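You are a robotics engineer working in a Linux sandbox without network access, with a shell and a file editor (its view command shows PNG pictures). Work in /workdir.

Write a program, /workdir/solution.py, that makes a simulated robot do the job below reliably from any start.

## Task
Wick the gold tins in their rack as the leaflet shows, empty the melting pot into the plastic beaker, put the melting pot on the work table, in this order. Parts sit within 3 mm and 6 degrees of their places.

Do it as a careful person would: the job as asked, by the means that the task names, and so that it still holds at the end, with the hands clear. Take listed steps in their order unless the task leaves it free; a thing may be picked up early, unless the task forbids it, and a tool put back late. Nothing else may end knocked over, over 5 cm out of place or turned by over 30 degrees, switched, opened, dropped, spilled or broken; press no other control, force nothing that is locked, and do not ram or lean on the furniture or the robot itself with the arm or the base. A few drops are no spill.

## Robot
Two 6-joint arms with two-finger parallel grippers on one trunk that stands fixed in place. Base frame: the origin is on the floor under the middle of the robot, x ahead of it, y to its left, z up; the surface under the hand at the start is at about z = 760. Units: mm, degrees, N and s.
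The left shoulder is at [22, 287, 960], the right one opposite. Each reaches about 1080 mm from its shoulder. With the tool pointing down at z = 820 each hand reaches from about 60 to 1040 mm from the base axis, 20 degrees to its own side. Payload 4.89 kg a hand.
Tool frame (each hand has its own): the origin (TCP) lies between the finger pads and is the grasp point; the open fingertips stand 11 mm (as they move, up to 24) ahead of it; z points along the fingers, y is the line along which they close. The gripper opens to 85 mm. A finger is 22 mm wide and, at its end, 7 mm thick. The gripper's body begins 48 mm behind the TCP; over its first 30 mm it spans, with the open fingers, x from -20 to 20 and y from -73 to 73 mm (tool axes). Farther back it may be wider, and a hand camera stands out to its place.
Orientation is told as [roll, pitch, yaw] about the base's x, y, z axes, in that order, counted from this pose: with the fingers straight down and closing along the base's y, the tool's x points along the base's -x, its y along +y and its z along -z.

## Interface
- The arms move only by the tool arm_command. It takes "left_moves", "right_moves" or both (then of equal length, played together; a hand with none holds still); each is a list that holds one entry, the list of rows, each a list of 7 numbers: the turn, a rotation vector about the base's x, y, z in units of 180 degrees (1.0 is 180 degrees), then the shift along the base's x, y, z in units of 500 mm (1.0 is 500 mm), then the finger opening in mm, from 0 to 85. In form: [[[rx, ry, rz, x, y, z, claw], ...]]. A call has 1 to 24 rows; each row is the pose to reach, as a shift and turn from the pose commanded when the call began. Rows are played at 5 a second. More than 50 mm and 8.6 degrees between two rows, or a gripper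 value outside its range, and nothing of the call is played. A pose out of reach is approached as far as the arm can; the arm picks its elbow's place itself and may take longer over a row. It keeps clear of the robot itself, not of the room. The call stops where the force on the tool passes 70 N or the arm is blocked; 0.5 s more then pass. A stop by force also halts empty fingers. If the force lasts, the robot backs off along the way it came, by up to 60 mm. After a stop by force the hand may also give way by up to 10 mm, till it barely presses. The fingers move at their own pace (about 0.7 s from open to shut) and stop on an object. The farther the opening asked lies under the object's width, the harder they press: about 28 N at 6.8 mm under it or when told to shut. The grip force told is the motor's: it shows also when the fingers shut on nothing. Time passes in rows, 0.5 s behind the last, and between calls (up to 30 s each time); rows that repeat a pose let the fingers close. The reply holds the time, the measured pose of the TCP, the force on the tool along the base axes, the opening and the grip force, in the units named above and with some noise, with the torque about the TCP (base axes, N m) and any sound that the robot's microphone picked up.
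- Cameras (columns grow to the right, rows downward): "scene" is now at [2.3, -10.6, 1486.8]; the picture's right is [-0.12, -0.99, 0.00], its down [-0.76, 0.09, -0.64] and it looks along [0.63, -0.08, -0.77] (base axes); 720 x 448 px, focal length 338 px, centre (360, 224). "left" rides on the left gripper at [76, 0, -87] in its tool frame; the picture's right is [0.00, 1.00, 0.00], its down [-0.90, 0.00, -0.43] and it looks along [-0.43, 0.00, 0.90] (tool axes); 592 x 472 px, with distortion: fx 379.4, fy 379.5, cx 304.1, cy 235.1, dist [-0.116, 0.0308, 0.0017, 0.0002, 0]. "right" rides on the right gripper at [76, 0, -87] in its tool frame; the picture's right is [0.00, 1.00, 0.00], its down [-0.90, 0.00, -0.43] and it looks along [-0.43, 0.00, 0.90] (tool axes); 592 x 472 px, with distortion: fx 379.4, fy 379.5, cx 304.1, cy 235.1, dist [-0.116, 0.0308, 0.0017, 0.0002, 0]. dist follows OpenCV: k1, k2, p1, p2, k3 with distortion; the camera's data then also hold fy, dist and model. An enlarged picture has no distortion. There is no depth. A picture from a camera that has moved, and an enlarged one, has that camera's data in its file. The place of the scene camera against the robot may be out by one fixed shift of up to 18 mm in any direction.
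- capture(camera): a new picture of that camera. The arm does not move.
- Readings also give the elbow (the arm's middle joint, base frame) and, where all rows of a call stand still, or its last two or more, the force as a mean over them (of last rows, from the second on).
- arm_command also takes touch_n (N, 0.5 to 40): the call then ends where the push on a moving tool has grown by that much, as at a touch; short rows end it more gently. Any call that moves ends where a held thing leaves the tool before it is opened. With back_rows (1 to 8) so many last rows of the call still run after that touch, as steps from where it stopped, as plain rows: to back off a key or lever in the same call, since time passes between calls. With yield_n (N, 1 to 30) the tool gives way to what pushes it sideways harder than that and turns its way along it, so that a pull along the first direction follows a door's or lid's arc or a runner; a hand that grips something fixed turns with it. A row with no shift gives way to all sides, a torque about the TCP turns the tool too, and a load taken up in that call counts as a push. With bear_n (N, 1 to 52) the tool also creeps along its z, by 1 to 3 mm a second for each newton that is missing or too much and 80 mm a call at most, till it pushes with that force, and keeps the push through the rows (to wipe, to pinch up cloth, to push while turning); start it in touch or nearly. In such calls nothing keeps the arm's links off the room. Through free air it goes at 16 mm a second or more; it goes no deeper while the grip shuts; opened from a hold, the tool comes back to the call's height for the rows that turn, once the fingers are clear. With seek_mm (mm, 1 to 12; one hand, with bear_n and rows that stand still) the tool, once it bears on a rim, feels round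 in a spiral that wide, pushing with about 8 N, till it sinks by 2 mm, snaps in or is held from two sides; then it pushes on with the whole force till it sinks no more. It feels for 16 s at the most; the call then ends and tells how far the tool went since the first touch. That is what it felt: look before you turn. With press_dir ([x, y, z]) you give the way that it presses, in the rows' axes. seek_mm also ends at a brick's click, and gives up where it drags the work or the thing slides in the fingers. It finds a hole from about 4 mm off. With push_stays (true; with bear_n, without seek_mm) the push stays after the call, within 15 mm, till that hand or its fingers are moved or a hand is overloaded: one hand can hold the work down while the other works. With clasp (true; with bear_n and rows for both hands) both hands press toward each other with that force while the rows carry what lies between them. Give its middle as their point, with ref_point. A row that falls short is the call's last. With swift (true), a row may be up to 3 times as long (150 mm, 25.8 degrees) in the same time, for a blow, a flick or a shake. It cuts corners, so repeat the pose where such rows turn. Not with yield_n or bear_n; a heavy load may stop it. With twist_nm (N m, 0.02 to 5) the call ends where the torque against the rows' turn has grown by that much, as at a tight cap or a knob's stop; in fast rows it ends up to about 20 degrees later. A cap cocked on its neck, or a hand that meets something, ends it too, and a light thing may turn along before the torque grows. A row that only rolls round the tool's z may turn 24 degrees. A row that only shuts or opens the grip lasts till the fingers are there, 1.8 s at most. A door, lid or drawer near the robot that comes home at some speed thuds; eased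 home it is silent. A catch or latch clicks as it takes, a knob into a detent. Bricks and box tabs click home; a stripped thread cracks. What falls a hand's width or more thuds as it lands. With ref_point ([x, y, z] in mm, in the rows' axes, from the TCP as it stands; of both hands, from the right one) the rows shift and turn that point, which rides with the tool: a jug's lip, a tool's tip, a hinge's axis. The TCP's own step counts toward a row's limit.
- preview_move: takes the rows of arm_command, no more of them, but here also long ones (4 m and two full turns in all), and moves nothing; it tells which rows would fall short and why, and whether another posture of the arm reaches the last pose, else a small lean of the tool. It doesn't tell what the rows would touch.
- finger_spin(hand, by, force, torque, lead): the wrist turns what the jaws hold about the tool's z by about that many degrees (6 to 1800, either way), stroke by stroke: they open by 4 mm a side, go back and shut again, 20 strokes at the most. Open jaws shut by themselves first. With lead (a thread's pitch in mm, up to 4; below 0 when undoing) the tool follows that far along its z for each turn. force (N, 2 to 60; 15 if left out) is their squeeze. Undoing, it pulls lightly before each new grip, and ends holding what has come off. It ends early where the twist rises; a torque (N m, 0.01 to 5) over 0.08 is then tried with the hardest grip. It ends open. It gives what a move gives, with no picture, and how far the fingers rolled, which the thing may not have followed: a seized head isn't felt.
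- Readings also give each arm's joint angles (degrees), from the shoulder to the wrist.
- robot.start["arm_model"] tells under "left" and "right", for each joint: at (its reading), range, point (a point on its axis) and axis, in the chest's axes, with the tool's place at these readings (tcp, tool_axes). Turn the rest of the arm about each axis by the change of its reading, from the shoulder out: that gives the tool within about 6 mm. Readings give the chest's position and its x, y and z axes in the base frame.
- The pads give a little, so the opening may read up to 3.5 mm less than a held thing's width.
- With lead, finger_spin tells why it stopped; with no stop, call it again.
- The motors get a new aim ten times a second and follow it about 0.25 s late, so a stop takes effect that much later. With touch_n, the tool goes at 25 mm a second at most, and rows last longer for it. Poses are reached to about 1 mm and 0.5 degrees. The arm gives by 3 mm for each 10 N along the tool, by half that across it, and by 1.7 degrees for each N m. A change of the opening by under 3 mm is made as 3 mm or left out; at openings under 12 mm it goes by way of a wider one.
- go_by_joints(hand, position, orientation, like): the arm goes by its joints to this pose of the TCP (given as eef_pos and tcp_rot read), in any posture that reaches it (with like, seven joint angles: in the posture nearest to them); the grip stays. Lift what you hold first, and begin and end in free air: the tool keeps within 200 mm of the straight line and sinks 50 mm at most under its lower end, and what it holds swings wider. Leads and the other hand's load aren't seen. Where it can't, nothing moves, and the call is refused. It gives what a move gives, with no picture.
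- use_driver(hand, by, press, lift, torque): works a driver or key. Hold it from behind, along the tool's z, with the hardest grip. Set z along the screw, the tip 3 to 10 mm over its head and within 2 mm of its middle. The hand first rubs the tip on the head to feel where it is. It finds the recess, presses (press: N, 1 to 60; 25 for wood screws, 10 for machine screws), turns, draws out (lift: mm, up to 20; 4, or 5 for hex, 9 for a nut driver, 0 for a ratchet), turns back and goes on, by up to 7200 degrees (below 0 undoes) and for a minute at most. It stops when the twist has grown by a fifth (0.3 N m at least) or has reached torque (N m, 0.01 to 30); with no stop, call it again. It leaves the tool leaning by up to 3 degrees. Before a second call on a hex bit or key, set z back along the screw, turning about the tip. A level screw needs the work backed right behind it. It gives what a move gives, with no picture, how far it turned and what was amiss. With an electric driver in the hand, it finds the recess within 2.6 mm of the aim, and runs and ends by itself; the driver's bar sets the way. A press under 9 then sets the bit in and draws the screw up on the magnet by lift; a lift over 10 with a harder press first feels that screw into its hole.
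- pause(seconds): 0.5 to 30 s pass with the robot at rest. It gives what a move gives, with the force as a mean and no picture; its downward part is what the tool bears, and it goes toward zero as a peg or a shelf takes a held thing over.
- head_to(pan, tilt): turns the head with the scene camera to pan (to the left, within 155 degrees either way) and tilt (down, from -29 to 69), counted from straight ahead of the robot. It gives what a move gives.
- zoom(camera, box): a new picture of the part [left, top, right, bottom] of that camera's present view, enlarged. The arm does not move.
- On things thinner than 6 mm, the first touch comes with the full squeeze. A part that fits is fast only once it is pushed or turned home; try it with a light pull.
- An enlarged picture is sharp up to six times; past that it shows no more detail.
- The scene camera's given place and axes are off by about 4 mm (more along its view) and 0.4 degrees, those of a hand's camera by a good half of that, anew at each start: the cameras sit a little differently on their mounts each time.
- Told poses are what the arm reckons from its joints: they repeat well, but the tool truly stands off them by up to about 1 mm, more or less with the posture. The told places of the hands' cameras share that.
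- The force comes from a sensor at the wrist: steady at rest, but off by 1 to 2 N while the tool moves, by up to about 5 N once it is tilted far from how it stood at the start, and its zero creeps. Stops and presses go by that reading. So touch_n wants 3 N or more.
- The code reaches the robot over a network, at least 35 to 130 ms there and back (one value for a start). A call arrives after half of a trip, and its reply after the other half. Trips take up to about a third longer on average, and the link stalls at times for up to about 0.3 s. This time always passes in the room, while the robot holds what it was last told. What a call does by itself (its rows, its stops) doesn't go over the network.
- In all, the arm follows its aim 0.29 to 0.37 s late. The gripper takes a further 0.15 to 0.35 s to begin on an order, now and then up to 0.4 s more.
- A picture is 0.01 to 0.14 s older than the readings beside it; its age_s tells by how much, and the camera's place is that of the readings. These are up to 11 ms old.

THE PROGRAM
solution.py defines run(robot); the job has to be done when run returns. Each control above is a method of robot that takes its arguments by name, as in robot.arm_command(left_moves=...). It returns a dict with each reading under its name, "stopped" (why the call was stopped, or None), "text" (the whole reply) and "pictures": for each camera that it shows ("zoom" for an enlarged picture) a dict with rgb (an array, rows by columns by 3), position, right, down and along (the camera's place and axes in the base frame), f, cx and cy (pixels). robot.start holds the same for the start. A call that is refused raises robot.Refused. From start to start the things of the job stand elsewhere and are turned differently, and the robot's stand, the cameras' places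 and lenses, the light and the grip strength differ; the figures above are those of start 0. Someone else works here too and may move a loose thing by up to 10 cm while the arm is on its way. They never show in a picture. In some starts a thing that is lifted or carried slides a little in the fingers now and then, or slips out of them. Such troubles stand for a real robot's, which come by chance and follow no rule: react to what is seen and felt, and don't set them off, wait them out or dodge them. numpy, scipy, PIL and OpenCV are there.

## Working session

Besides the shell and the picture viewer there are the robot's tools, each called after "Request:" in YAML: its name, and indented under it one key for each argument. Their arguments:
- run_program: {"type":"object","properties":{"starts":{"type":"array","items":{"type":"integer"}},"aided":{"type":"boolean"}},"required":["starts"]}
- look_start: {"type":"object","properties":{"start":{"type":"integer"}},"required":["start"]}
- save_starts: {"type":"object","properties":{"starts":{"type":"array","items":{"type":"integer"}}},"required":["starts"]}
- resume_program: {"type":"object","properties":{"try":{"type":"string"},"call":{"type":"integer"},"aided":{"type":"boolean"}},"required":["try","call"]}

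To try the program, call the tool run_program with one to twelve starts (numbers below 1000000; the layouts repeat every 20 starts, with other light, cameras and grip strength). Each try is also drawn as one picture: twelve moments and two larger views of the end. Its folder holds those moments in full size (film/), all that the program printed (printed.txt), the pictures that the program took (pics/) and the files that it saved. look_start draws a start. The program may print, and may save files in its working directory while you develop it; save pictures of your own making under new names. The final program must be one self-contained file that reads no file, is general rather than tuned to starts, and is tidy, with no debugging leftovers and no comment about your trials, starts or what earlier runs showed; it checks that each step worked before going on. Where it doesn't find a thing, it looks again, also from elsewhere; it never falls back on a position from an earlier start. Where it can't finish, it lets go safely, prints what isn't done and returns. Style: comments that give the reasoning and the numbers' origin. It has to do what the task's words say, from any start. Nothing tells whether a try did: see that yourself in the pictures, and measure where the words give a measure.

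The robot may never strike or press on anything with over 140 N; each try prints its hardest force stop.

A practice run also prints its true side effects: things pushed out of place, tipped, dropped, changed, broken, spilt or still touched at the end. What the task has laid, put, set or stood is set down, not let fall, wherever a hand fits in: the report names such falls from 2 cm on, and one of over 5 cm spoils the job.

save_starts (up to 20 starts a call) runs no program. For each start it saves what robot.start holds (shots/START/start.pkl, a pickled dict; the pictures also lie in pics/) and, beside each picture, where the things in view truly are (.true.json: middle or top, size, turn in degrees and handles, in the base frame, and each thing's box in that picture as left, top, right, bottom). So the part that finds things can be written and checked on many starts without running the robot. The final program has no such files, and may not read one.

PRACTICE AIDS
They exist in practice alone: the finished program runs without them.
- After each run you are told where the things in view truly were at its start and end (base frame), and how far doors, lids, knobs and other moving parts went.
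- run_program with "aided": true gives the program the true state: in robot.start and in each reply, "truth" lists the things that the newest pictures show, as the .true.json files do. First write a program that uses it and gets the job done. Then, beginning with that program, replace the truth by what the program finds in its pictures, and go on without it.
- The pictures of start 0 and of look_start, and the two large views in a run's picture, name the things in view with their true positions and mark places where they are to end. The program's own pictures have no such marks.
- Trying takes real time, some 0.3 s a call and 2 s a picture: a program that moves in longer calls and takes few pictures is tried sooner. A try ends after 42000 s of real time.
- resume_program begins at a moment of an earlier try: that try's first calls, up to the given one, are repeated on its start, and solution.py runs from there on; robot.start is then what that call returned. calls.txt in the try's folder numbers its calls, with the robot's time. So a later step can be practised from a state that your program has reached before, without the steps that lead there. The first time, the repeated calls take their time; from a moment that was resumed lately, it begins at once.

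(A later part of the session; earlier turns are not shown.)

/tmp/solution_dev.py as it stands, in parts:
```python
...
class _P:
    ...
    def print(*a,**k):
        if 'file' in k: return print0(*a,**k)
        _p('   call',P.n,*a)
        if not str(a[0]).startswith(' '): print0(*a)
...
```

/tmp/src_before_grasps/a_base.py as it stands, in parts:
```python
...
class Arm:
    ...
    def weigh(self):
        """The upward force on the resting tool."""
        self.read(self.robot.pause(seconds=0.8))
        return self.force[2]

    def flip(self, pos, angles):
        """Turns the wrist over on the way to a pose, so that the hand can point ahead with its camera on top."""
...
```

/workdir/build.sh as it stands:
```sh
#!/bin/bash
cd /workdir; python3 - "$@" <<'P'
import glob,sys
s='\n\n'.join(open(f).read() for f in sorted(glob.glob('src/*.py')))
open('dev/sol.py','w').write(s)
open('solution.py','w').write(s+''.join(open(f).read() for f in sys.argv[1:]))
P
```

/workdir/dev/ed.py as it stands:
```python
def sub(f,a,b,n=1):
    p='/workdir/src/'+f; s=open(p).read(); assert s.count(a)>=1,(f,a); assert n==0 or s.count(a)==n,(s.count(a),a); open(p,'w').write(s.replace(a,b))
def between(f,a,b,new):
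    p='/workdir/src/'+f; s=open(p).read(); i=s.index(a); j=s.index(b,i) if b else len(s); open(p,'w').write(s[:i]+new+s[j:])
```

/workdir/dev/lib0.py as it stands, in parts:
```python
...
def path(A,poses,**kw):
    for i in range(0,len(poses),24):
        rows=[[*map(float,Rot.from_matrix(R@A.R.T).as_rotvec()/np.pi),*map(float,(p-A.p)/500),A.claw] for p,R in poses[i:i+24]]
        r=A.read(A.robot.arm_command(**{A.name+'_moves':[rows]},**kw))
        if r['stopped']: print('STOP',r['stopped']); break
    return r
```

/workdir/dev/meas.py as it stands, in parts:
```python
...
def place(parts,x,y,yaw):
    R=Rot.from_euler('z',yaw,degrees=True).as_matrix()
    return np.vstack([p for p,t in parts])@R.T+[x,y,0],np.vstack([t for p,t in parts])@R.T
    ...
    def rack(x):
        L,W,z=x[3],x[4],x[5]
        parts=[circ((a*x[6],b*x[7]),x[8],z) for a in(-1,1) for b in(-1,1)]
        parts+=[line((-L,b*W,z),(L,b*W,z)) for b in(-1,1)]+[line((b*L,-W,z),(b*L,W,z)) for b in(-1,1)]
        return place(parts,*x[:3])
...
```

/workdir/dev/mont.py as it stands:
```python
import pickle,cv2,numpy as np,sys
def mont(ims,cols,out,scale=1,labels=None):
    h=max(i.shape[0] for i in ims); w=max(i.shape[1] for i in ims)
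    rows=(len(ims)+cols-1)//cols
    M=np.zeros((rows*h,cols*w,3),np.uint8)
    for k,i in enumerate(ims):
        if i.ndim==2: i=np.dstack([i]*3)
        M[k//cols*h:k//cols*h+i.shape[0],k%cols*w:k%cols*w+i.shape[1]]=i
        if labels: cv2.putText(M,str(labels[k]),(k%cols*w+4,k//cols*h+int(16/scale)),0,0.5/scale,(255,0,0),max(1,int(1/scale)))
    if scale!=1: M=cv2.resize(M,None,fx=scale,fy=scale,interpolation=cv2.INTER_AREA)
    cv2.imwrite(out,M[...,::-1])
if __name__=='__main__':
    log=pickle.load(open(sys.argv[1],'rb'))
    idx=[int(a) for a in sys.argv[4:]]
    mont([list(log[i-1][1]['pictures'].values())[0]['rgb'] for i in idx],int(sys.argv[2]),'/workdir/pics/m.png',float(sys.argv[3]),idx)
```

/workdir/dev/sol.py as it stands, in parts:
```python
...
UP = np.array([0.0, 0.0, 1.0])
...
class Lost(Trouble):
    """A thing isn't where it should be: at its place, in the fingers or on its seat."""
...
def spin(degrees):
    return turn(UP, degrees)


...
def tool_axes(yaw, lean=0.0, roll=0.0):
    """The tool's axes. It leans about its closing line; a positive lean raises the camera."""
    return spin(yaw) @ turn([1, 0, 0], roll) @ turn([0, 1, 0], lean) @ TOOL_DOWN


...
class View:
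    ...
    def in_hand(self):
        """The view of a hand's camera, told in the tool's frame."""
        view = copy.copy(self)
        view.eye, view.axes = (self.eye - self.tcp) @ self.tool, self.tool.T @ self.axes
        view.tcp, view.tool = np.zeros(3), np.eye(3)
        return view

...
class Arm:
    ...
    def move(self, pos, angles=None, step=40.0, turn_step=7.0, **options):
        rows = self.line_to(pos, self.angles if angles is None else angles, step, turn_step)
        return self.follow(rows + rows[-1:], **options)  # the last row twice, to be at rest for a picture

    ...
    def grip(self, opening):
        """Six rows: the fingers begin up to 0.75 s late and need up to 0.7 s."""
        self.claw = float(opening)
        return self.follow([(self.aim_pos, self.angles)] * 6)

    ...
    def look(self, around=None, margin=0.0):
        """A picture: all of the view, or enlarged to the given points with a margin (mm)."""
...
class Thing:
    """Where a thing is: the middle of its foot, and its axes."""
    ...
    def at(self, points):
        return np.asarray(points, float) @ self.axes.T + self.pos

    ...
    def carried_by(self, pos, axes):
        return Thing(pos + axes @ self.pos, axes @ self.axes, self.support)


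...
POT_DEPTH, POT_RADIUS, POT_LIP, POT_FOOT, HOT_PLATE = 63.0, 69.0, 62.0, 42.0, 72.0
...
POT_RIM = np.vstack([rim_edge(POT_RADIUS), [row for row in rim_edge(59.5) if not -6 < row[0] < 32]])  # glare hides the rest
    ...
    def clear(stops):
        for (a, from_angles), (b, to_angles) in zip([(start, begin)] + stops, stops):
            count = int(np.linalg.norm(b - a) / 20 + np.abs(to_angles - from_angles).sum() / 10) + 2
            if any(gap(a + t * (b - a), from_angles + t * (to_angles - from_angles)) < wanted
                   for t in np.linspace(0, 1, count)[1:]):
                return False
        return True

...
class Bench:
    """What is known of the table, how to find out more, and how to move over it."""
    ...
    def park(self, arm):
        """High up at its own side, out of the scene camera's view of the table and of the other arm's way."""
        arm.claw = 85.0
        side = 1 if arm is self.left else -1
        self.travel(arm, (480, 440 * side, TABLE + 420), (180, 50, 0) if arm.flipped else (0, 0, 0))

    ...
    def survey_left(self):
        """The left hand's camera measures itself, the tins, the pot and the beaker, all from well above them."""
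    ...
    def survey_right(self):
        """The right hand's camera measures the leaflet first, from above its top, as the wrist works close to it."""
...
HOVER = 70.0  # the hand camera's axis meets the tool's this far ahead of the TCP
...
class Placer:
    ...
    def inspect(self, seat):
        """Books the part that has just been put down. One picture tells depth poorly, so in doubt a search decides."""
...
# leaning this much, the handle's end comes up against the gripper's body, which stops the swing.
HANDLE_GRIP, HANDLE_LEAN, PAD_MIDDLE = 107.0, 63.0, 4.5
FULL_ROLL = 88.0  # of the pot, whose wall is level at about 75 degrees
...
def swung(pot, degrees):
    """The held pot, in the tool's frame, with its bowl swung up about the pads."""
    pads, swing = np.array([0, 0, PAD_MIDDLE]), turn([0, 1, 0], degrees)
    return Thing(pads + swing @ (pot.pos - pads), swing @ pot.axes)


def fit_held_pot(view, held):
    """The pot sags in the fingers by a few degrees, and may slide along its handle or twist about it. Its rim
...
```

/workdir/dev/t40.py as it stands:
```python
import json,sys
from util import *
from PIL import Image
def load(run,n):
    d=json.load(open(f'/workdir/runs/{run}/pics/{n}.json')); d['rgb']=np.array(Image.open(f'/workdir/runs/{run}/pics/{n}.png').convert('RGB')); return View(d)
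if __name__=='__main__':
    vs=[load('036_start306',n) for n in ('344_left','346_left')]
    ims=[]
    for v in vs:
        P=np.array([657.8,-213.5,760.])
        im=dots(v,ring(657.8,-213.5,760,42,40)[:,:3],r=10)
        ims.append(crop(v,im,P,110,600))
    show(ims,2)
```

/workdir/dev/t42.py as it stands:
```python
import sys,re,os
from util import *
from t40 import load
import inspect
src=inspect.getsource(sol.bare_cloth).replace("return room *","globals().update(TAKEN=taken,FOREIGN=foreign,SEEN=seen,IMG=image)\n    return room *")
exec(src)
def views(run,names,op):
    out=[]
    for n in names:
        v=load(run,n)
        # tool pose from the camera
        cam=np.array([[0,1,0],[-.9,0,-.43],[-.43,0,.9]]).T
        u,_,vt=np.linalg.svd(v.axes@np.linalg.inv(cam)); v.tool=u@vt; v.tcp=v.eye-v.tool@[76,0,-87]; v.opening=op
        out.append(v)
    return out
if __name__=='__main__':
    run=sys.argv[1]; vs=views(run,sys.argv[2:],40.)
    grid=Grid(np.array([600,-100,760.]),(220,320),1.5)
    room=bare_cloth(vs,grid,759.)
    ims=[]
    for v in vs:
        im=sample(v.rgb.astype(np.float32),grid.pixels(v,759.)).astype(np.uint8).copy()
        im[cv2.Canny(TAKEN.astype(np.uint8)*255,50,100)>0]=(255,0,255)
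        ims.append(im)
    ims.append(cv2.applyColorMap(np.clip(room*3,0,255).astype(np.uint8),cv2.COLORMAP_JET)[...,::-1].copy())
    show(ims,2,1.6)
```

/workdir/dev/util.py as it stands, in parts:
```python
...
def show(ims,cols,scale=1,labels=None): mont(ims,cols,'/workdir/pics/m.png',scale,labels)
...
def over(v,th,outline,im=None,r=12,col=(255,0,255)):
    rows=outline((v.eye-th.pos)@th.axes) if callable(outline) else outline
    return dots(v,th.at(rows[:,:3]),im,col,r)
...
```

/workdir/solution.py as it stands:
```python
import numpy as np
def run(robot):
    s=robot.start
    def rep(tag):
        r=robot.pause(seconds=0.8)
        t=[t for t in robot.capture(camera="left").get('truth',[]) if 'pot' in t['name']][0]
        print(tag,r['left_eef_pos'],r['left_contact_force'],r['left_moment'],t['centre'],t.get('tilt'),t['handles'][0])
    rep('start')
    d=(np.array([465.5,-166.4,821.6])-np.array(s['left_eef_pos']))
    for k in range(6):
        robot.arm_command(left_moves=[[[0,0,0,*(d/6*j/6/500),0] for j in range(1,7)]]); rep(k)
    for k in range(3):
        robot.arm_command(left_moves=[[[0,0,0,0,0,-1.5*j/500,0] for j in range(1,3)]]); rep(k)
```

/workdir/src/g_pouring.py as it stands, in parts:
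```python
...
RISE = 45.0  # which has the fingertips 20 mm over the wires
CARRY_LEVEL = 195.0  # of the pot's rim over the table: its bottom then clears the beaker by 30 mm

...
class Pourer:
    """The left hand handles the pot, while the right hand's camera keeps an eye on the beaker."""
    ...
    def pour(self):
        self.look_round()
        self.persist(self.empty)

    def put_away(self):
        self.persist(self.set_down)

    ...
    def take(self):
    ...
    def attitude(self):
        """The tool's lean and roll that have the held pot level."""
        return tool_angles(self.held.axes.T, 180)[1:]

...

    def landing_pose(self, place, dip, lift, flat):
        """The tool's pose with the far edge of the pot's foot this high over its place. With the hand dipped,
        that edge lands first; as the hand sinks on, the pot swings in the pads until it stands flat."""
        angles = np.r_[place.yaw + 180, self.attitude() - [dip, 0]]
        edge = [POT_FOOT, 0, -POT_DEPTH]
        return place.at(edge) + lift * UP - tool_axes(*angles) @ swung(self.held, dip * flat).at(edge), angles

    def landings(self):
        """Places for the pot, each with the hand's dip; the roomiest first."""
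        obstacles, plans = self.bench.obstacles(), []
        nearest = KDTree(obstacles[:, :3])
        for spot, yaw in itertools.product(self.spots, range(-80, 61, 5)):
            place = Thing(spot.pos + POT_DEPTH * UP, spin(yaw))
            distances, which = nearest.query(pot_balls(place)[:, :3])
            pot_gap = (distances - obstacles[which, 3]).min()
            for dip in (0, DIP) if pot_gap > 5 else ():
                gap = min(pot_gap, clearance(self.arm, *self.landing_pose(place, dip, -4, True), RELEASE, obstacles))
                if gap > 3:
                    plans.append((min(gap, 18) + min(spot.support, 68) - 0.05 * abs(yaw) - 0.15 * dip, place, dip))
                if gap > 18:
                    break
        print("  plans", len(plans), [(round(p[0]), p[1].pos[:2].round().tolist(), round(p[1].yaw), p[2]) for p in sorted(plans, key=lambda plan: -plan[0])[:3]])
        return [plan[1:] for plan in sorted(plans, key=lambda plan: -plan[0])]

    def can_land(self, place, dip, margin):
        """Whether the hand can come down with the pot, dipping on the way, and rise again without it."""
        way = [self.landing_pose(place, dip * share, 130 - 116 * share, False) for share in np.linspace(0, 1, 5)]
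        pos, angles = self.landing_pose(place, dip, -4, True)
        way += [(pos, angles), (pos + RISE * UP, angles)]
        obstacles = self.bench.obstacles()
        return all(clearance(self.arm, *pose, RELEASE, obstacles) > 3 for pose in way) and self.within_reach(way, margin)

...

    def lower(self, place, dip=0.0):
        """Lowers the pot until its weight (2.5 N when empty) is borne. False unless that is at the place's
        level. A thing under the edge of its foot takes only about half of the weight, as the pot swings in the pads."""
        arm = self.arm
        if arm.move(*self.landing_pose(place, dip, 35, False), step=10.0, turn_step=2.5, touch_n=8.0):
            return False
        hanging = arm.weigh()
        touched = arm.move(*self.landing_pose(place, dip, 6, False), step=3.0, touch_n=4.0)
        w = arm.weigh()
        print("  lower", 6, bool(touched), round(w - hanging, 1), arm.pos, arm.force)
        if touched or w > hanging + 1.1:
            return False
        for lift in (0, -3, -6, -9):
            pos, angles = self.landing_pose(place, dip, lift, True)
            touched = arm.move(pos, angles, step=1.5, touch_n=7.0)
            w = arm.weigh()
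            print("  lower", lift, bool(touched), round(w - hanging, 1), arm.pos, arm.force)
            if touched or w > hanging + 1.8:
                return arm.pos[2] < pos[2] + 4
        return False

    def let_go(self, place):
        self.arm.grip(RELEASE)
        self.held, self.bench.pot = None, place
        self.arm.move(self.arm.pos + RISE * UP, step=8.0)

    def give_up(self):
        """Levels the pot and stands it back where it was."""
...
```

```bash
cd /workdir; ./build.sh; cd dev; grep -n "def in_hand" -A10 sol.py; cat > t47.py <<'E'
import sys,glob,os,time
from util import *
from t42 import views
names=sorted(os.path.basename(f)[:-5] for f in glob.glob('../runs/041_start14/pics/*_left.json'))[-10:]
held=Thing(np.array([46.2,1.2,99.2]),tool_axes(180,66.7,-0.1).T)
ims=[]
for n,v,true in zip(names,views('041_start14',names,33.6),(-18,-17,-13,-9,-5,-1,5,7,10,13)):
    t=time.time(); h=fit_held_pot(v.in_hand(),swung(held,22)); p=h.carried_by(v.tcp,v.tool)
    print(n,true,'tilt %.1f pitch %.1f s%.2f'%(p.tilt,np.degrees(np.arcsin(p.axes[2,0])),h.support),'rim',p.pos[2].round(1),'grip',p.at([-107,0,-3.5])[2].round(1),'tcp',v.tcp[2].round(1),'far',p.at([42,0,-63])[2].round(1),'near',p.at([-42,0,-63])[2].round(1),round(time.time()-t,1))
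    ims.append(over(v,p,POT_RIM,r=20))
show(ims[2:8],3,0.75)
E
python3 t47.py
```

```text
95:    def in_hand(self):
96-        """The view of a hand's camera, told in the tool's frame."""
97-        view = copy.copy(self)
98-        view.eye, view.axes = (self.eye - self.tcp) @ self.tool, self.tool.T @ self.axes
99-        view.tcp, view.tool = np.zeros(3), np.eye(3)
100-        return view
101-
102-    def depth(self, points):
103-        return (np.asarray(points, float) - self.eye) @ self.axes[:, 2]
104-
105-    def project(self, points):
123_left -18 tilt 18.3 pitch -18.3 s0.89 rim 842.1 grip 872.3 tcp 868.9 far 769.2 near 795.5 1.0
126_left -17 tilt 17.4 pitch -17.4 s0.85 rim 835.2 grip 863.9 tcp 860.3 far 762.6 near 787.7 1.0
130_left -13 tilt 13.1 pitch -13.1 s0.86 rim 834.1 grip 854.9 tcp 852.3 far 763.2 near 782.2 1.0
133_left -9 tilt 9.1 pitch -9.1 s0.86 rim 832.8 grip 846.2 tcp 844.9 far 763.9 near 777.2 1.0
136_left -5 tilt 5.2 pitch -5.2 s0.77 rim 830.4 grip 836.6 tcp 836.2 far 763.9 near 771.5 0.9
139_left -1 tilt 1.8 pitch -1.8 s0.84 rim 828.4 grip 828.2 tcp 828.5 far 764.1 near 766.7 0.9
143_left 5 tilt 1.0 pitch 1.0 s0.52 rim 820.4 grip 815.1 tcp 820.2 far 758.2 near 756.7 0.9
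146_left 7 tilt 15.8 pitch -14.8 s0.52 rim 792.4 grip 816.4 tcp 817.8 far 721.0 near 742.5 0.9
149_left 10 tilt 10.2 pitch -9.8 s0.55 rim 796.8 grip 811.6 tcp 814.4 far 727.6 near 742.0 0.9
152_left 13 tilt 14.0 pitch -13.7 s0.50 rim 790.1 grip 812.0 tcp 811.2 far 719.1 near 738.9 0.9
```

View /workdir/pics/m.png

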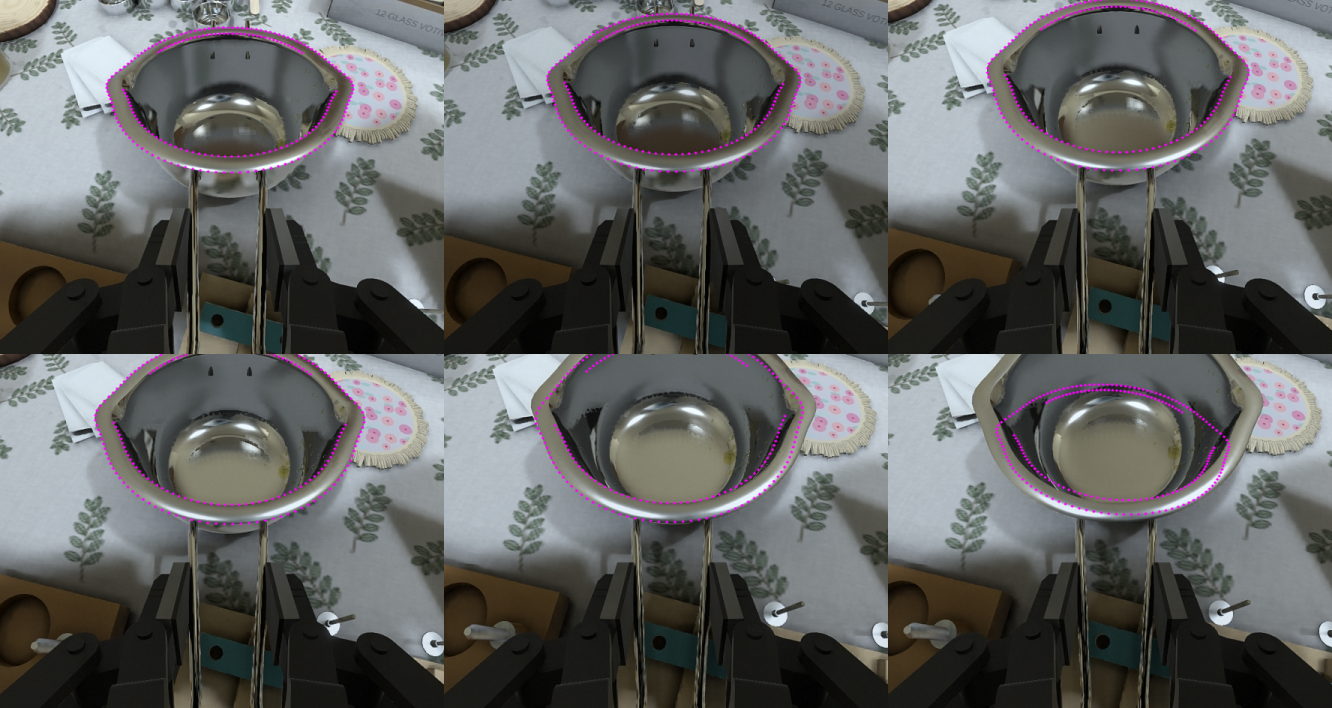

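```bash
cd /workdir/dev; cat >> t47.py <<'E'
H=[fit_held_pot(v.in_hand(),swung(held,22)) for v in views('041_start14',names,33.6)[:6]]
# the tool-frame point that stays fixed in the pot's frame
A=np.vstack([h.axes.T-H[0].axes.T for h in H[1:]])[:,[0,2]]; b=np.concatenate([h.axes.T@h.pos-H[0].axes.T@H[0].pos for h in H[1:]])
print('pivot x,z',np.linalg.lstsq(A,b,rcond=None)[0])
import inspect
exec(inspect.getsource(sol.swung).replace("PAD_MIDDLE","PIV")); sol.swung=swung
for PIV in (20,26):
  for n,v,true in zip(names,views('041_start14',names,33.6),(-18,-17,-13,-9,-5,-1,5,7,10,13)):
    h=fit_held_pot(v.in_hand(),swung(held,28)); p=h.carried_by(v.tcp,v.tool)
    print(PIV,true,'pitch %.1f s%.2f'%(np.degrees(np.arcsin(p.axes[2,0])),h.support),'rim',p.pos[2].round(1),(h.pos-swung(held,18+np.degrees(np.arcsin(p.axes[2,0]))).pos).round(1))
E
python3 t47.py | tail -21
```

```text
pivot x,z [ 4.63 11.25]
20 -18 pitch -12.0 s0.52 rim 846.0 [-2.  -1.5  0.4]
20 -17 pitch -9.5 s0.55 rim 839.4 [-3.2 -1.9  2.7]
20 -13 pitch -13.1 s0.87 rim 834.0 [ 2.2 -0.3 -5. ]
20 -9 pitch -9.1 s0.86 rim 832.7 [ 2.3 -0.3 -4.6]
20 -5 pitch -5.2 s0.77 rim 830.4 [ 2.6 -0.3 -4.5]
20 -1 pitch -2.9 s0.77 rim 827.0 [ 3.1 -0.5 -4.9]
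20 5 pitch 4.1 s0.82 rim 829.2 [ 3.1 -0.5 -4.1]
20 7 pitch 7.6 s0.65 rim 824.2 [-0.  -2.8  4.8]
20 10 pitch -11.9 s0.53 rim 794.8 [3.8 2.2 1.7]
20 13 pitch -12.0 s0.48 rim 793.6 [ 5.   1.6 -0.2]
26 -18 pitch -11.6 s0.48 rim 849.3 [ 0.1 -0.3 -2.2]
26 -17 pitch -9.5 s0.56 rim 839.5 [-2.2 -1.9  2.5]
26 -13 pitch -13.0 s0.87 rim 834.0 [ 2.8 -0.3 -5. ]
26 -9 pitch -9.1 s0.86 rim 832.7 [ 3.2 -0.3 -4.7]
26 -5 pitch -5.2 s0.76 rim 830.4 [ 3.9 -0.3 -4.6]
26 -1 pitch -1.7 s0.85 rim 828.4 [ 4.4 -0.3 -4.7]
26 5 pitch 3.6 s0.86 rim 828.9 [ 5.5 -0.5 -4.9]
26 7 pitch 1.6 s0.74 rim 825.5 [ 6.4 -0.7 -6.7]
26 10 pitch -10.0 s0.54 rim 797.4 [4.1 1.1 1.7]
26 13 pitch -12.0 s0.50 rim 793.8 [ 5.7  1.6 -0.4]
```

```bash
cd /workdir; grep -n "weigh()" src/*.py | grep -v g_pouring; grep -n "def carried_by" -A4 src/*.py; python3 - <<'E'
import sys; sys.path.insert(0,'/workdir/dev')
from ed import *
f='g_pouring.py'
between(f,'''    def lower(self, place, dip=0.0):''','''    def let_go(self, place):''','''    def lower(self, place, dip=0.0):
        """Stands the pot on a place. False if it has come down on something higher. The wrist hardly feels
        that, as the pot swings up in the pads, so the camera has to tell."""
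        arm = self.arm
        if arm.move(*self.landing_pose(place, dip, 15, 0), step=10.0, turn_step=2.5, touch_n=8.0):
            return False
        for swing in {0, 0.6 * dip}:  # any further, and the far side of the rim would be out of the picture
            arm.move(*self.landing_pose(place, dip, -1, swing), step=2.0, touch_n=7.0)
        pot = fit_held_pot(arm.look().in_hand(), swung(self.held, 0.6 * dip + 10)).carried_by(arm.pos, arm.axes)
        print("  lower", dip, pot.support, pot.at(FAR_FOOT) - place.at(FAR_FOOT), np.degrees(pot.axes[2]).round(1), arm.force)
        if pot.support < 0.5 or pot.at(FAR_FOOT)[2] > place.at(FAR_FOOT)[2] + 6:
            return False
        if dip:  # the pads are 60 mm over the edge that the pot turns about, and 120 mm behind it
            arm.move(arm.aim_pos + pot.axes[2, 0] * place.axes @ [60, 0, 120], step=2.0, touch_n=7.0)
        return True

''')
sub(f,"for swing in {0, 0.6 * dip}:","for swing in sorted({0, 0.6 * dip}):")
between(f,'''    def landing_pose(self, place, dip, lift, flat):''','''    def landings(self):''','''    def landing_pose(self, place, dip, lift, swing):
        """The tool's pose with the far edge of the pot's foot this high over its place. With the hand dipped,
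        that edge lands first; as the hand sinks on, the pot swings in the pads until it stands flat."""
        angles = np.r_[place.yaw + 180, self.attitude() - [dip, 0]]
        return place.at(FAR_FOOT) + lift * UP - tool_axes(*angles) @ swung(self.held, swing).at(FAR_FOOT), angles

''')
sub(f,"self.landing_pose(place, dip, -4, True)","self.landing_pose(place, dip, -2, dip)",2)
sub(f,"130 - 116 * share, False)","130 - 115 * share, 0)")
sub(f,'''CARRY_LEVEL = ''','''FAR_FOOT = np.array([POT_FOOT, 0, -POT_DEPTH])  # the edge of the pot's foot that is farthest from the hand
CARRY_LEVEL = ''')
E
cat > dev/exp7.py <<'E'


def run(robot):
    bench = Bench(robot); mode=int(abs(robot.start['left_eef_pos'][0]*10))%2
    bench.survey_left(); bench.park(bench.left); bench.survey_right(); bench.park(bench.right)
    p=Pourer(bench)
    if mode: 
        p.take(); print("  giving up"); p.give_up(); print("  gave up"); p.arm.move(p.arm.pos+HOVER*UP); bench.park(p.arm)
    p.pour()
    L=p.landings; first=[1]
    def landings():
        out=L()
        if first and abs(bench.rack.pos[0]-440.5)<4 and abs(bench.rack.pos[1]+135)<4:
            first.clear(); out=[(Thing(np.array([657.8,-213.4,out[0][0].pos[2]]),spin(5.)),0)]+out
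        return out
    p.landings=landings
    p.put_away(); bench.park(bench.left); print("done",mode)
E
./build.sh dev/exp7.py dev/log.py
```

```text
src/b_vision.py:147:    def carried_by(self, pos, axes):
src/b_vision.py-148-        return Thing(pos + axes @ self.pos, axes @ self.axes, self.support)
src/b_vision.py-149-
src/b_vision.py-150-
src/b_vision.py-151-def outline_in(view, outline, thing):
```

Request:
run_program:
  starts: [306,14,12,17,3]
  aided: true

```text
start 306: the program ran to its end; ended at 137 s after 47 calls; force stops 0; side effects: none; picture: runs/042_start306/film.png
truly, at the start (base frame, mm): wicking rack middle [440.0, -134.0, 790.0], turned -173.0 degrees; gold tealight tin middle [449.0, 68.0, 773.0], turned 180.0 degrees; gold tealight tin middle [440.0, 1.0, 773.0], turned 19.0 degrees; gold tealight tin middle [370.0, 104.0, 773.0], turned -129.0 degrees; gold tealight tin middle [376.0, 0.0, 773.0], turned -169.0 degrees; tabbed wick middle [354.0, -439.0, 780.0], turned -154.0 degrees; tabbed wick middle [371.0, -260.0, 784.0], turned 43.0 degrees; tabbed wick middle [307.0, -236.0, 780.0], turned 7.0 degrees; tabbed wick middle [371.0, -392.0, 784.0], turned -90.0 degrees; wick bar middle [431.0, -327.0, 779.0], turned -90.0 degrees; wick bar middle [481.0, -327.0, 779.0], turned -90.0 degrees; melting pot middle [732.0, 224.0, 864.0], turned -109.0 degrees; plastic beaker middle [614.0, 31.0, 810.0], turned 43.0 degrees; work table top [715.0, -423.0, 760.0], turned -90.0 degrees; tin board middle [415.0, 54.0, 764.0], turned -80.0 degrees; heat dial middle [736.0, 149.0, 782.0], turned to 0.0 degrees (shut 0.0, open 180.0)
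truly, at the end (base frame, mm): wicking rack middle [440.0, -134.0, 790.0], turned -173.0 degrees; gold tealight tin middle [449.0, 68.0, 773.0], turned 180.0 degrees; gold tealight tin middle [440.0, 1.0, 773.0], turned 19.0 degrees; gold tealight tin middle [370.0, 104.0, 773.0], turned -129.0 degrees; gold tealight tin middle [376.0, 0.0, 773.0], turned -169.0 degrees; tabbed wick middle [354.0, -439.0, 780.0], turned -154.0 degrees; tabbed wick middle [371.0, -260.0, 784.0], turned 43.0 degrees; tabbed wick middle [307.0, -236.0, 780.0], turned 7.0 degrees; tabbed wick middle [371.0, -392.0, 784.0], turned -90.0 degrees; wick bar middle [431.0, -327.0, 779.0], turned -90.0 degrees; wick bar middle [481.0, -327.0, 779.0], turned -90.0 degrees; melting pot middle [721.0, 227.0, 864.0], turned -107.0 degrees; plastic beaker middle [614.0, 31.0, 810.0], turned 43.0 degrees; work table top [715.0, -423.0, 760.0], turned -90.0 degrees; empty tealight tin middle [751.0, 395.0, 872.0], turned -80.0 degrees; hot plate middle [780.0, 210.0, 796.0], turned -90.0 degrees
truly, parts that move: heat dial turns from 0 (shut) to 180 (open) degrees: 0 at the start, 0 to 0 on the way, 0 at the end; power strip switch turns from -12 (shut) to 12 (open) degrees: 12 at the start, 12 to 12 on the way, 12 at the end

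    raise Lost(f"the {self.name} hand lost its load")
<run_path>.Lost: the left hand lost its load

start 14: the program ran to its end; ended at 266 s after 100 calls; force stops 0; side effects: none; picture: runs/042_start14/film.png
truly, at the start (base frame, mm): wicking rack middle [401.0, -23.0, 790.0], turned -86.0 degrees; gold tealight tin middle [435.0, 202.0, 773.0], turned -152.0 degrees; gold tealight tin middle [435.0, 138.0, 773.0], turned -86.0 degrees; gold tealight tin middle [358.0, 205.0, 773.0], turned -86.0 degrees; gold tealight tin middle [355.0, 131.0, 773.0], turned 59.0 degrees; tabbed wick middle [327.0, -335.0, 780.0], turned -46.0 degrees; tabbed wick middle [488.0, -224.0, 780.0], turned -59.0 degrees; tabbed wick middle [345.0, -257.0, 784.0], turned -90.0 degrees; tabbed wick middle [491.0, -291.0, 780.0], turned -30.0 degrees; wick bar middle [405.0, -235.0, 779.0], turned -90.0 degrees; wick bar middle [455.0, -235.0, 779.0], turned -90.0 degrees; melting pot middle [732.0, 324.0, 864.0], turned -109.0 degrees; plastic beaker middle [594.0, 129.0, 805.0], turned 57.0 degrees; work table top [715.0, -323.0, 760.0], turned -90.0 degrees; tin board middle [397.0, 171.0, 764.0], turned -86.0 degrees; wood slice coaster middle [691.0, 152.0, 765.0], turned -49.0 degrees
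truly, at the end (base frame, mm): wicking rack middle [401.0, -23.0, 790.0], turned -86.0 degrees; gold tealight tin middle [435.0, 202.0, 773.0], turned -152.0 degrees; gold tealight tin middle [435.0, 138.0, 773.0], turned -86.0 degrees; gold tealight tin middle [358.0, 205.0, 773.0], turned -86.0 degrees; gold tealight tin middle [355.0, 131.0, 773.0], turned 59.0 degrees; tabbed wick middle [327.0, -335.0, 780.0], turned -46.0 degrees; tabbed wick middle [488.0, -224.0, 780.0], turned -59.0 degrees; tabbed wick middle [345.0, -257.0, 784.0], turned -90.0 degrees; tabbed wick middle [491.0, -291.0, 780.0], turned -30.0 degrees; wick bar middle [405.0, -235.0, 779.0], turned -90.0 degrees; wick bar middle [455.0, -235.0, 779.0], turned -90.0 degrees; melting pot middle [527.0, -149.0, 792.0], turned -76.0 degrees; plastic beaker middle [594.0, 129.0, 805.0], turned 57.0 degrees; work table top [715.0, -323.0, 760.0], turned -90.0 degrees; wicking leaflet middle [507.0, -570.0, 893.0], turned -98.0 degrees; power strip switch middle [569.0, 462.0, 790.0], turned to 12.0 degrees (shut -12.0, open 12.0)
truly, parts that move: power strip switch turns from -12 (shut) to 12 (open) degrees: 12 at the start, 12 to 12 on the way, 12 at the end; heat dial turns from 0 (shut) to 180 (open) degrees: 0 at the start, 0 to 0 on the way, 0 at the end
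done 0

start 12: the program ran to its end; ended at 263 s after 100 calls; force stops 0; side effects: none; picture: runs/042_start12/film.png
truly, at the start (base frame, mm): wicking rack middle [421.0, -15.0, 790.0], turned -171.0 degrees; gold tealight tin middle [424.0, 224.0, 773.0], turned -78.0 degrees; gold tealight tin middle [440.0, 154.0, 773.0], turned -78.0 degrees; gold tealight tin middle [354.0, 208.0, 773.0], turned -78.0 degrees; gold tealight tin middle [369.0, 138.0, 773.0], turned -78.0 degrees; tabbed wick middle [262.0, -193.0, 780.0], turned 148.0 degrees; tabbed wick middle [295.0, -213.0, 784.0], turned -90.0 degrees; tabbed wick middle [258.0, -295.0, 780.0], turned 92.0 degrees; tabbed wick middle [438.0, -172.0, 780.0], turned -8.0 degrees; wick bar middle [355.0, -235.0, 779.0], turned -90.0 degrees; wick bar middle [405.0, -235.0, 779.0], turned -90.0 degrees; melting pot middle [684.0, 320.0, 864.0], turned -105.0 degrees; plastic beaker middle [585.0, 121.0, 810.0], turned 88.0 degrees; work table top [665.0, -323.0, 760.0], turned -90.0 degrees; fringed coaster middle [618.0, -234.0, 762.0], turned -90.0 degrees
truly, at the end (base frame, mm): wicking rack middle [421.0, -15.0, 790.0], turned -171.0 degrees; gold tealight tin middle [424.0, 224.0, 773.0], turned -78.0 degrees; gold tealight tin middle [440.0, 154.0, 773.0], turned -78.0 degrees; gold tealight tin middle [354.0, 208.0, 773.0], turned -78.0 degrees; gold tealight tin middle [369.0, 138.0, 773.0], turned -78.0 degrees; tabbed wick middle [262.0, -193.0, 780.0], turned 148.0 degrees; tabbed wick middle [295.0, -213.0, 784.0], turned -90.0 degrees; tabbed wick middle [258.0, -295.0, 780.0], turned 92.0 degrees; tabbed wick middle [438.0, -172.0, 780.0], turned -8.0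 degrees; wick bar middle [355.0, -235.0, 779.0], turned -90.0 degrees; wick bar middle [405.0, -235.0, 779.0], turned -90.0 degrees; melting pot middle [481.0, -126.0, 792.0], turned -100.0 degrees; plastic beaker middle [584.0, 123.0, 810.0], turned 87.0 degrees; work table top [665.0, -323.0, 760.0], turned -90.0 degrees; wicking leaflet middle [416.0, -556.0, 893.0], turned -88.0 degrees; empty tealight tin middle [675.0, 506.0, 868.0], turned -93.0 degrees
truly, parts that move: power strip switch turns from -12 (shut) to 12 (open) degrees: 12 at the start, 12 to 12 on the way, 12 at the end; heat dial turns from 0 (shut) to 180 (open) degrees: 0 at the start, 0 to 0 on the way, 0 at the end
done 0

start 17: the program ran to its end; ended at 294 s after 116 calls; force stops 0; side effects: none; picture: runs/042_start17/film.png
truly, at the start (base frame, mm): wicking rack middle [571.0, 81.0, 790.0], turned 170.0 degrees; gold tealight tin middle [527.0, 292.0, 773.0], turned -97.0 degrees; gold tealight tin middle [518.0, 221.0, 773.0], turned -97.0 degrees; gold tealight tin middle [456.0, 302.0, 773.0], turned -97.0 degrees; gold tealight tin middle [446.0, 230.0, 773.0], turned -97.0 degrees; tabbed wick middle [412.0, -113.0, 780.0], turned -21.0 degrees; tabbed wick middle [436.0, -33.0, 780.0], turned 42.0 degrees; tabbed wick middle [412.0, -163.0, 780.0], turned 83.0 degrees; tabbed wick middle [590.0, -198.0, 780.0], turned -142.0 degrees; wick bar middle [505.0, -135.0, 779.0], turned -90.0 degrees; wick bar middle [555.0, -135.0, 779.0], turned -90.0 degrees; melting pot middle [850.0, 427.0, 864.0], turned -101.0 degrees; plastic beaker middle [620.0, 337.0, 805.0], turned -177.0 degrees; work table top [815.0, -222.0, 760.0], turned -90.0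 degrees; tin board middle [487.0, 261.0, 764.0], turned -97.0 degrees; wick board middle [500.0, -135.0, 767.0], turned -90.0 degrees
truly, at the end (base frame, mm): wicking rack middle [571.0, 81.0, 790.0], turned 170.0 degrees; gold tealight tin middle [527.0, 292.0, 773.0], turned -97.0 degrees; gold tealight tin middle [518.0, 221.0, 773.0], turned -97.0 degrees; gold tealight tin middle [456.0, 302.0, 773.0], turned -97.0 degrees; gold tealight tin middle [446.0, 230.0, 773.0], turned -97.0 degrees; tabbed wick middle [412.0, -113.0, 780.0], turned -21.0 degrees; tabbed wick middle [436.0, -33.0, 780.0], turned 42.0 degrees; tabbed wick middle [412.0, -163.0, 780.0], turned 83.0 degrees; tabbed wick middle [590.0, -198.0, 780.0], turned -142.0 degrees; wick bar middle [505.0, -135.0, 779.0], turned -90.0 degrees; wick bar middle [555.0, -135.0, 779.0], turned -90.0 degrees; melting pot middle [645.0, 209.0, 792.0], turned -96.0 degrees; plastic beaker middle [620.0, 337.0, 805.0], turned -177.0 degrees; work table top [815.0, -222.0, 760.0], turned -90.0 degrees; wicking leaflet middle [620.0, -461.0, 893.0], turned -90.0 degrees; power strip switch middle [670.0, 541.0, 790.0], turned to 12.0 degrees (shut -12.0, open 12.0)
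truly, parts that move: power strip switch turns from -12 (shut) to 12 (open) degrees: 12 at the start, 12 to 12 on the way, 12 at the end
done 1

start 3: the program ran to its end; ended at 301 s after 116 calls; force stops 0; side effects: none; picture: runs/042_start3/film.png
truly, at the start (base frame, mm): wicking rack middle [443.0, -15.0, 790.0], turned -89.0 degrees; gold tealight tin middle [443.0, 227.0, 773.0], turned -85.0 degrees; gold tealight tin middle [449.0, 155.0, 773.0], turned -85.0 degrees; gold tealight tin middle [372.0, 221.0, 773.0], turned -85.0 degrees; gold tealight tin middle [359.0, 156.0, 773.0], turned 22.0 degrees; tabbed wick middle [310.0, -272.0, 780.0], turned 96.0 degrees; tabbed wick middle [328.0, -317.0, 780.0], turned -135.0 degrees; tabbed wick middle [360.0, -251.0, 784.0], turned -89.0 degrees; tabbed wick middle [361.0, -295.0, 784.0], turned -89.0 degrees; wick bar middle [420.0, -228.0, 779.0], turned -89.0 degrees; wick bar middle [470.0, -228.0, 779.0], turned -89.0 degrees; melting pot middle [750.0, 332.0, 864.0], turned -100.0 degrees; plastic beaker middle [590.0, 139.0, 805.0], turned -131.0 degrees; work table top [715.0, -323.0, 760.0], turned -90.0 degrees; tin board middle [410.0, 188.0, 764.0], turned -85.0 degrees; wood slice coaster middle [697.0, 164.0, 765.0], turned -54.0 degrees
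truly, at the end (base frame, mm): wicking rack middle [443.0, -15.0, 790.0], turned -89.0 degrees; gold tealight tin middle [443.0, 227.0, 773.0], turned -85.0 degrees; gold tealight tin middle [449.0, 155.0, 773.0], turned -85.0 degrees; gold tealight tin middle [372.0, 221.0, 773.0], turned -85.0 degrees; gold tealight tin middle [359.0, 156.0, 773.0], turned 22.0 degrees; tabbed wick middle [310.0, -272.0, 780.0], turned 96.0 degrees; tabbed wick middle [328.0, -317.0, 780.0], turned -135.0 degrees; tabbed wick middle [360.0, -251.0, 784.0], turned -89.0 degrees; tabbed wick middle [361.0, -295.0, 784.0], turned -89.0 degrees; wick bar middle [420.0, -228.0, 779.0], turned -89.0 degrees; wick bar middle [470.0, -228.0, 779.0], turned -89.0 degrees; melting pot middle [552.0, -142.0, 792.0], turned -70.0 degrees; plastic beaker middle [590.0, 139.0, 805.0], turned -131.0 degrees; work table top [715.0, -323.0, 760.0], turned -90.0 degrees; wicking leaflet middle [441.0, -580.0, 893.0], turned -93.0 degrees; empty tealight tin middle [699.0, 578.0, 870.0], turned -107.0 degrees
truly, parts that move: power strip switch turns from -12 (shut) to 12 (open) degrees: 12 at the start, 12 to 12 on the way, 12 at the end
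done 1
```

```bash
cd /workdir; for d in runs/042_*; do echo $d; grep -E "set plan| lower |pot stands|lost|STOP|giving|Error|Trouble" $d/dev.txt | sed 's/array//g' | cut -c1-200; done
```

```text
runs/042_start12
   call 88   set plan 20.0 [ 525.92977856 -135.40850266  822.99168005] -9.999999999999998 18.0
   call 95   lower 18.0 0.8551401869158879 [ 1.04257071 -0.33795474  0.4052073 ] [-5.8  0.2 57. ] [-1.2 -0.1  0.4]
   call 99   pot stands 0.876 0.3282104476064482 [1.15874175 0.26824816 2.13131189]
runs/042_start14
   call 88   set plan 20.0 [ 571.04053161 -139.26818916  823.20361611] 15.000000000000002 18.0
   call 95   lower 18.0 0.7971014492753623 [0.97823982 1.12031144 0.80853503] [-5.3  0.1 57.1] [0.4 0.9 0.8]
   call 99   pot stands 0.8185483870967742 0.20114253722100894 [1.22075934 1.5295792  2.32852037]
runs/042_start17
   call 48   giving up
   call 54   lower 0.0 0.7289719626168224 [1.63213289 0.32933673 0.75142482] [ 1.   0.2 57.3] [-2.1  1.5  5.8]
   call 107   set plan 20.0 [691.60145665 207.29934671 822.83794895] -5.0 0
   call 112   lower 0 0.8457943925233645 [ 0.02338508 -1.47751186  1.69751077] [ 0.6 -1.  57.3] [-2.1  0.7  4.4]
   call 115   pot stands 0.8669527896995708 0.22949461787766992 [-0.01766826 -1.55413586  2.21068542]
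runs/042_start3
   call 48   giving up
   call 54   lower 0.0 0.883177570093458 [ 0.6456705  -0.28601218  3.03734849] [ 1.4 -0.  57.3] [-1.9  0.2  5.7]
   call 106   set plan 20.0 [ 595.15610779 -126.0350113   823.10018447] 19.999999999999996 0
   call 112   lower 0 0.9018691588785047 [1.40494916 0.68696826 3.64195402] [ 1.9 -0.1 57.3] [-0.9  0.3  2.3]
   call 115   pot stands 0.8438818565400844 2.104219345206323 [1.97283663 0.10947026 0.93461534]
runs/042_start306
   call 47 t137 STOP stopped in row 9 (left hand): the held thing left the tool; the commanded pose is now the measured one
    p.take(); print("  giving up"); p.give_up(); print("  gave up"); p.arm.move(p.arm.pos+HOVER*UP); bench.park(p.arm)
    raise Lost(f"the {self.name} hand lost its load")
<run_path>.Lost: the left hand lost its load
```

```bash
cd /workdir; python3 - <<'E'
import sys; sys.path.insert(0,'/workdir/dev')
from ed import *
between('a_base.py','    def weigh(self):','    def flip(self','')
E
sed -i 's/p.take(); print("  giving up")/p.persist(lambda:0); print("  giving up")/' dev/exp7.py; ./build.sh dev/exp7.py dev/log.py
```

```text
(no output)
```

Request:
run_program:
  starts: [306]
  aided: true

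```text
start 306: the program ran to its end; ended at 334 s after 128 calls; force stops 0; side effects: none; picture: runs/043_start306/film.png
truly, at the start (base frame, mm): wicking rack middle [440.0, -134.0, 790.0], turned -173.0 degrees; gold tealight tin middle [449.0, 68.0, 773.0], turned 180.0 degrees; gold tealight tin middle [440.0, 1.0, 773.0], turned 19.0 degrees; gold tealight tin middle [370.0, 104.0, 773.0], turned -129.0 degrees; gold tealight tin middle [376.0, 0.0, 773.0], turned -169.0 degrees; tabbed wick middle [354.0, -439.0, 780.0], turned -154.0 degrees; tabbed wick middle [371.0, -260.0, 784.0], turned 43.0 degrees; tabbed wick middle [307.0, -236.0, 780.0], turned 7.0 degrees; tabbed wick middle [371.0, -392.0, 784.0], turned -90.0 degrees; wick bar middle [431.0, -327.0, 779.0], turned -90.0 degrees; wick bar middle [481.0, -327.0, 779.0], turned -90.0 degrees; melting pot middle [732.0, 224.0, 864.0], turned -109.0 degrees; plastic beaker middle [614.0, 31.0, 810.0], turned 43.0 degrees; work table top [715.0, -423.0, 760.0], turned -90.0 degrees; tin board middle [415.0, 54.0, 764.0], turned -80.0 degrees; heat dial middle [736.0, 149.0, 782.0], turned to 0.0 degrees (shut 0.0, open 180.0)
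truly, at the end (base frame, mm): wicking rack middle [440.0, -134.0, 790.0], turned -173.0 degrees; gold tealight tin middle [449.0, 68.0, 773.0], turned 180.0 degrees; gold tealight tin middle [440.0, 1.0, 773.0], turned 19.0 degrees; gold tealight tin middle [370.0, 104.0, 773.0], turned -129.0 degrees; gold tealight tin middle [376.0, 0.0, 773.0], turned -169.0 degrees; tabbed wick middle [354.0, -439.0, 780.0], turned -154.0 degrees; tabbed wick middle [371.0, -260.0, 784.0], turned 43.0 degrees; tabbed wick middle [307.0, -236.0, 780.0], turned 7.0 degrees; tabbed wick middle [371.0, -392.0, 784.0], turned -90.0 degrees; wick bar middle [431.0, -327.0, 779.0], turned -90.0 degrees; wick bar middle [481.0, -327.0, 779.0], turned -90.0 degrees; melting pot middle [550.0, -225.0, 792.0], turned -90.0 degrees; plastic beaker middle [614.0, 31.0, 810.0], turned 43.0 degrees; work table top [715.0, -423.0, 760.0], turned -90.0 degrees; empty tealight tin middle [699.0, 478.0, 870.0], turned -107.0 degrees; empty tealight tin middle [700.0, 446.0, 855.0], turned -90.0 degrees
truly, parts that move: heat dial turns from 0 (shut) to 180 (open) degrees: 0 at the start, 0 to 0 on the way, 0 at the end; power strip switch turns from -12 (shut) to 12 (open) degrees: 12 at the start, 12 to 12 on the way, 12 at the end
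done 1
```

```bash
cd /workdir; for d in runs/043_*; do echo $d; grep -E "set plan| lower |pot stands|lost|STOP|giving|Error|Trouble|pot grip|fit_pot POT|find_pot" $d/dev.txt | grep -v "^[0-9]* t[0-9]* fit_pot POT_OUTLINE .* 82[0-9]\." | sed 's/array//g' | cut -c1-200; done
```

```text
runs/043_start306
30 t51 find_pot POT_OUTLINE [777.   207.72 894.89] d [ 0.97 -0.59  0.  ] rot [0.  0.  0.1] s0.65
75 t124 fit_pot POT_OUTLINE [776.46 207.88 894.89] d [-0.54  0.16  0.  ] rot [0.  0.  0.6] s0.68
   call 45   pot grip 33.4 41.8 [-0.02561552  0.50010255 -0.23591339] 0.6753246753246753
   call 48   giving up
   call 54   lower 0.0 0.8738317757009346 [ 0.46938753 -0.25836567  0.45174105] [ 0.3 -0.  57.3] [-0.1 -0.1  1. ]
133 t196 fit_pot POT_OUTLINE [779.09 207.24 894.89] d [-0.38  0.86  0.  ] rot [0.  0.  0.1] s0.69
   call 78   pot grip 33.4 41.9 [ 0.03840449  0.29456187 -0.23591339] 0.690677966101695
   call 106   set plan 20.0 [ 657.8        -213.4         822.89295614] 5.0 0
   call 112   lower 0 0.7336448598130841 [ 4.1635194  0.4072111 10.4646823] [ 4.9  0.2 57.1] [ 0.   0.6 -0.7]
   call 117   set plan 20.0 [ 594.44816674 -225.78834506  822.89295614] 0.0 18.0
   call 123   lower 18.0 0.7102803738317757 [ 1.16486545  0.97872695 -0.29471232] [-5.8  0.  57. ] [0.1 0.4 0.1]
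276 t328 fit_pot POT_OUTLINE [ 597.83 -224.7   830.24] d [-1.11  1.09  0.01] rot [-4.1 -0.5  0.2] s0.49
   call 127   pot stands 0.8015873015873016 0.7545047509497728 [3.60619565 1.054455   1.20226534]
```

```bash
cd /workdir; cat > dev/exp12.py <<'E'


def run(robot):
    bench = Bench(robot)
    bench.survey_left(); bench.park(bench.left); bench.survey_right(); bench.park(bench.right)
    p=Pourer(bench); arm=bench.left; mv=arm.move; n=dict(take=0,lower=0)
    import sys
    def move(*a,**k):
        r=mv(*a,**k); who=sys._getframe(1).f_code.co_name
        if who in n and p.held is not None and n[who]==0:
            n[who]=1; print("  forced drop in",who); arm.grip(50); mv(arm.pos+35*UP); arm.grip(0); raise Lost("forced")
        return r
    arm.move=move
    p.pour(); p.put_away(); bench.park(bench.left); print("done")
E
./build.sh dev/exp12.py dev/log.py
```

```text
(no output)
```

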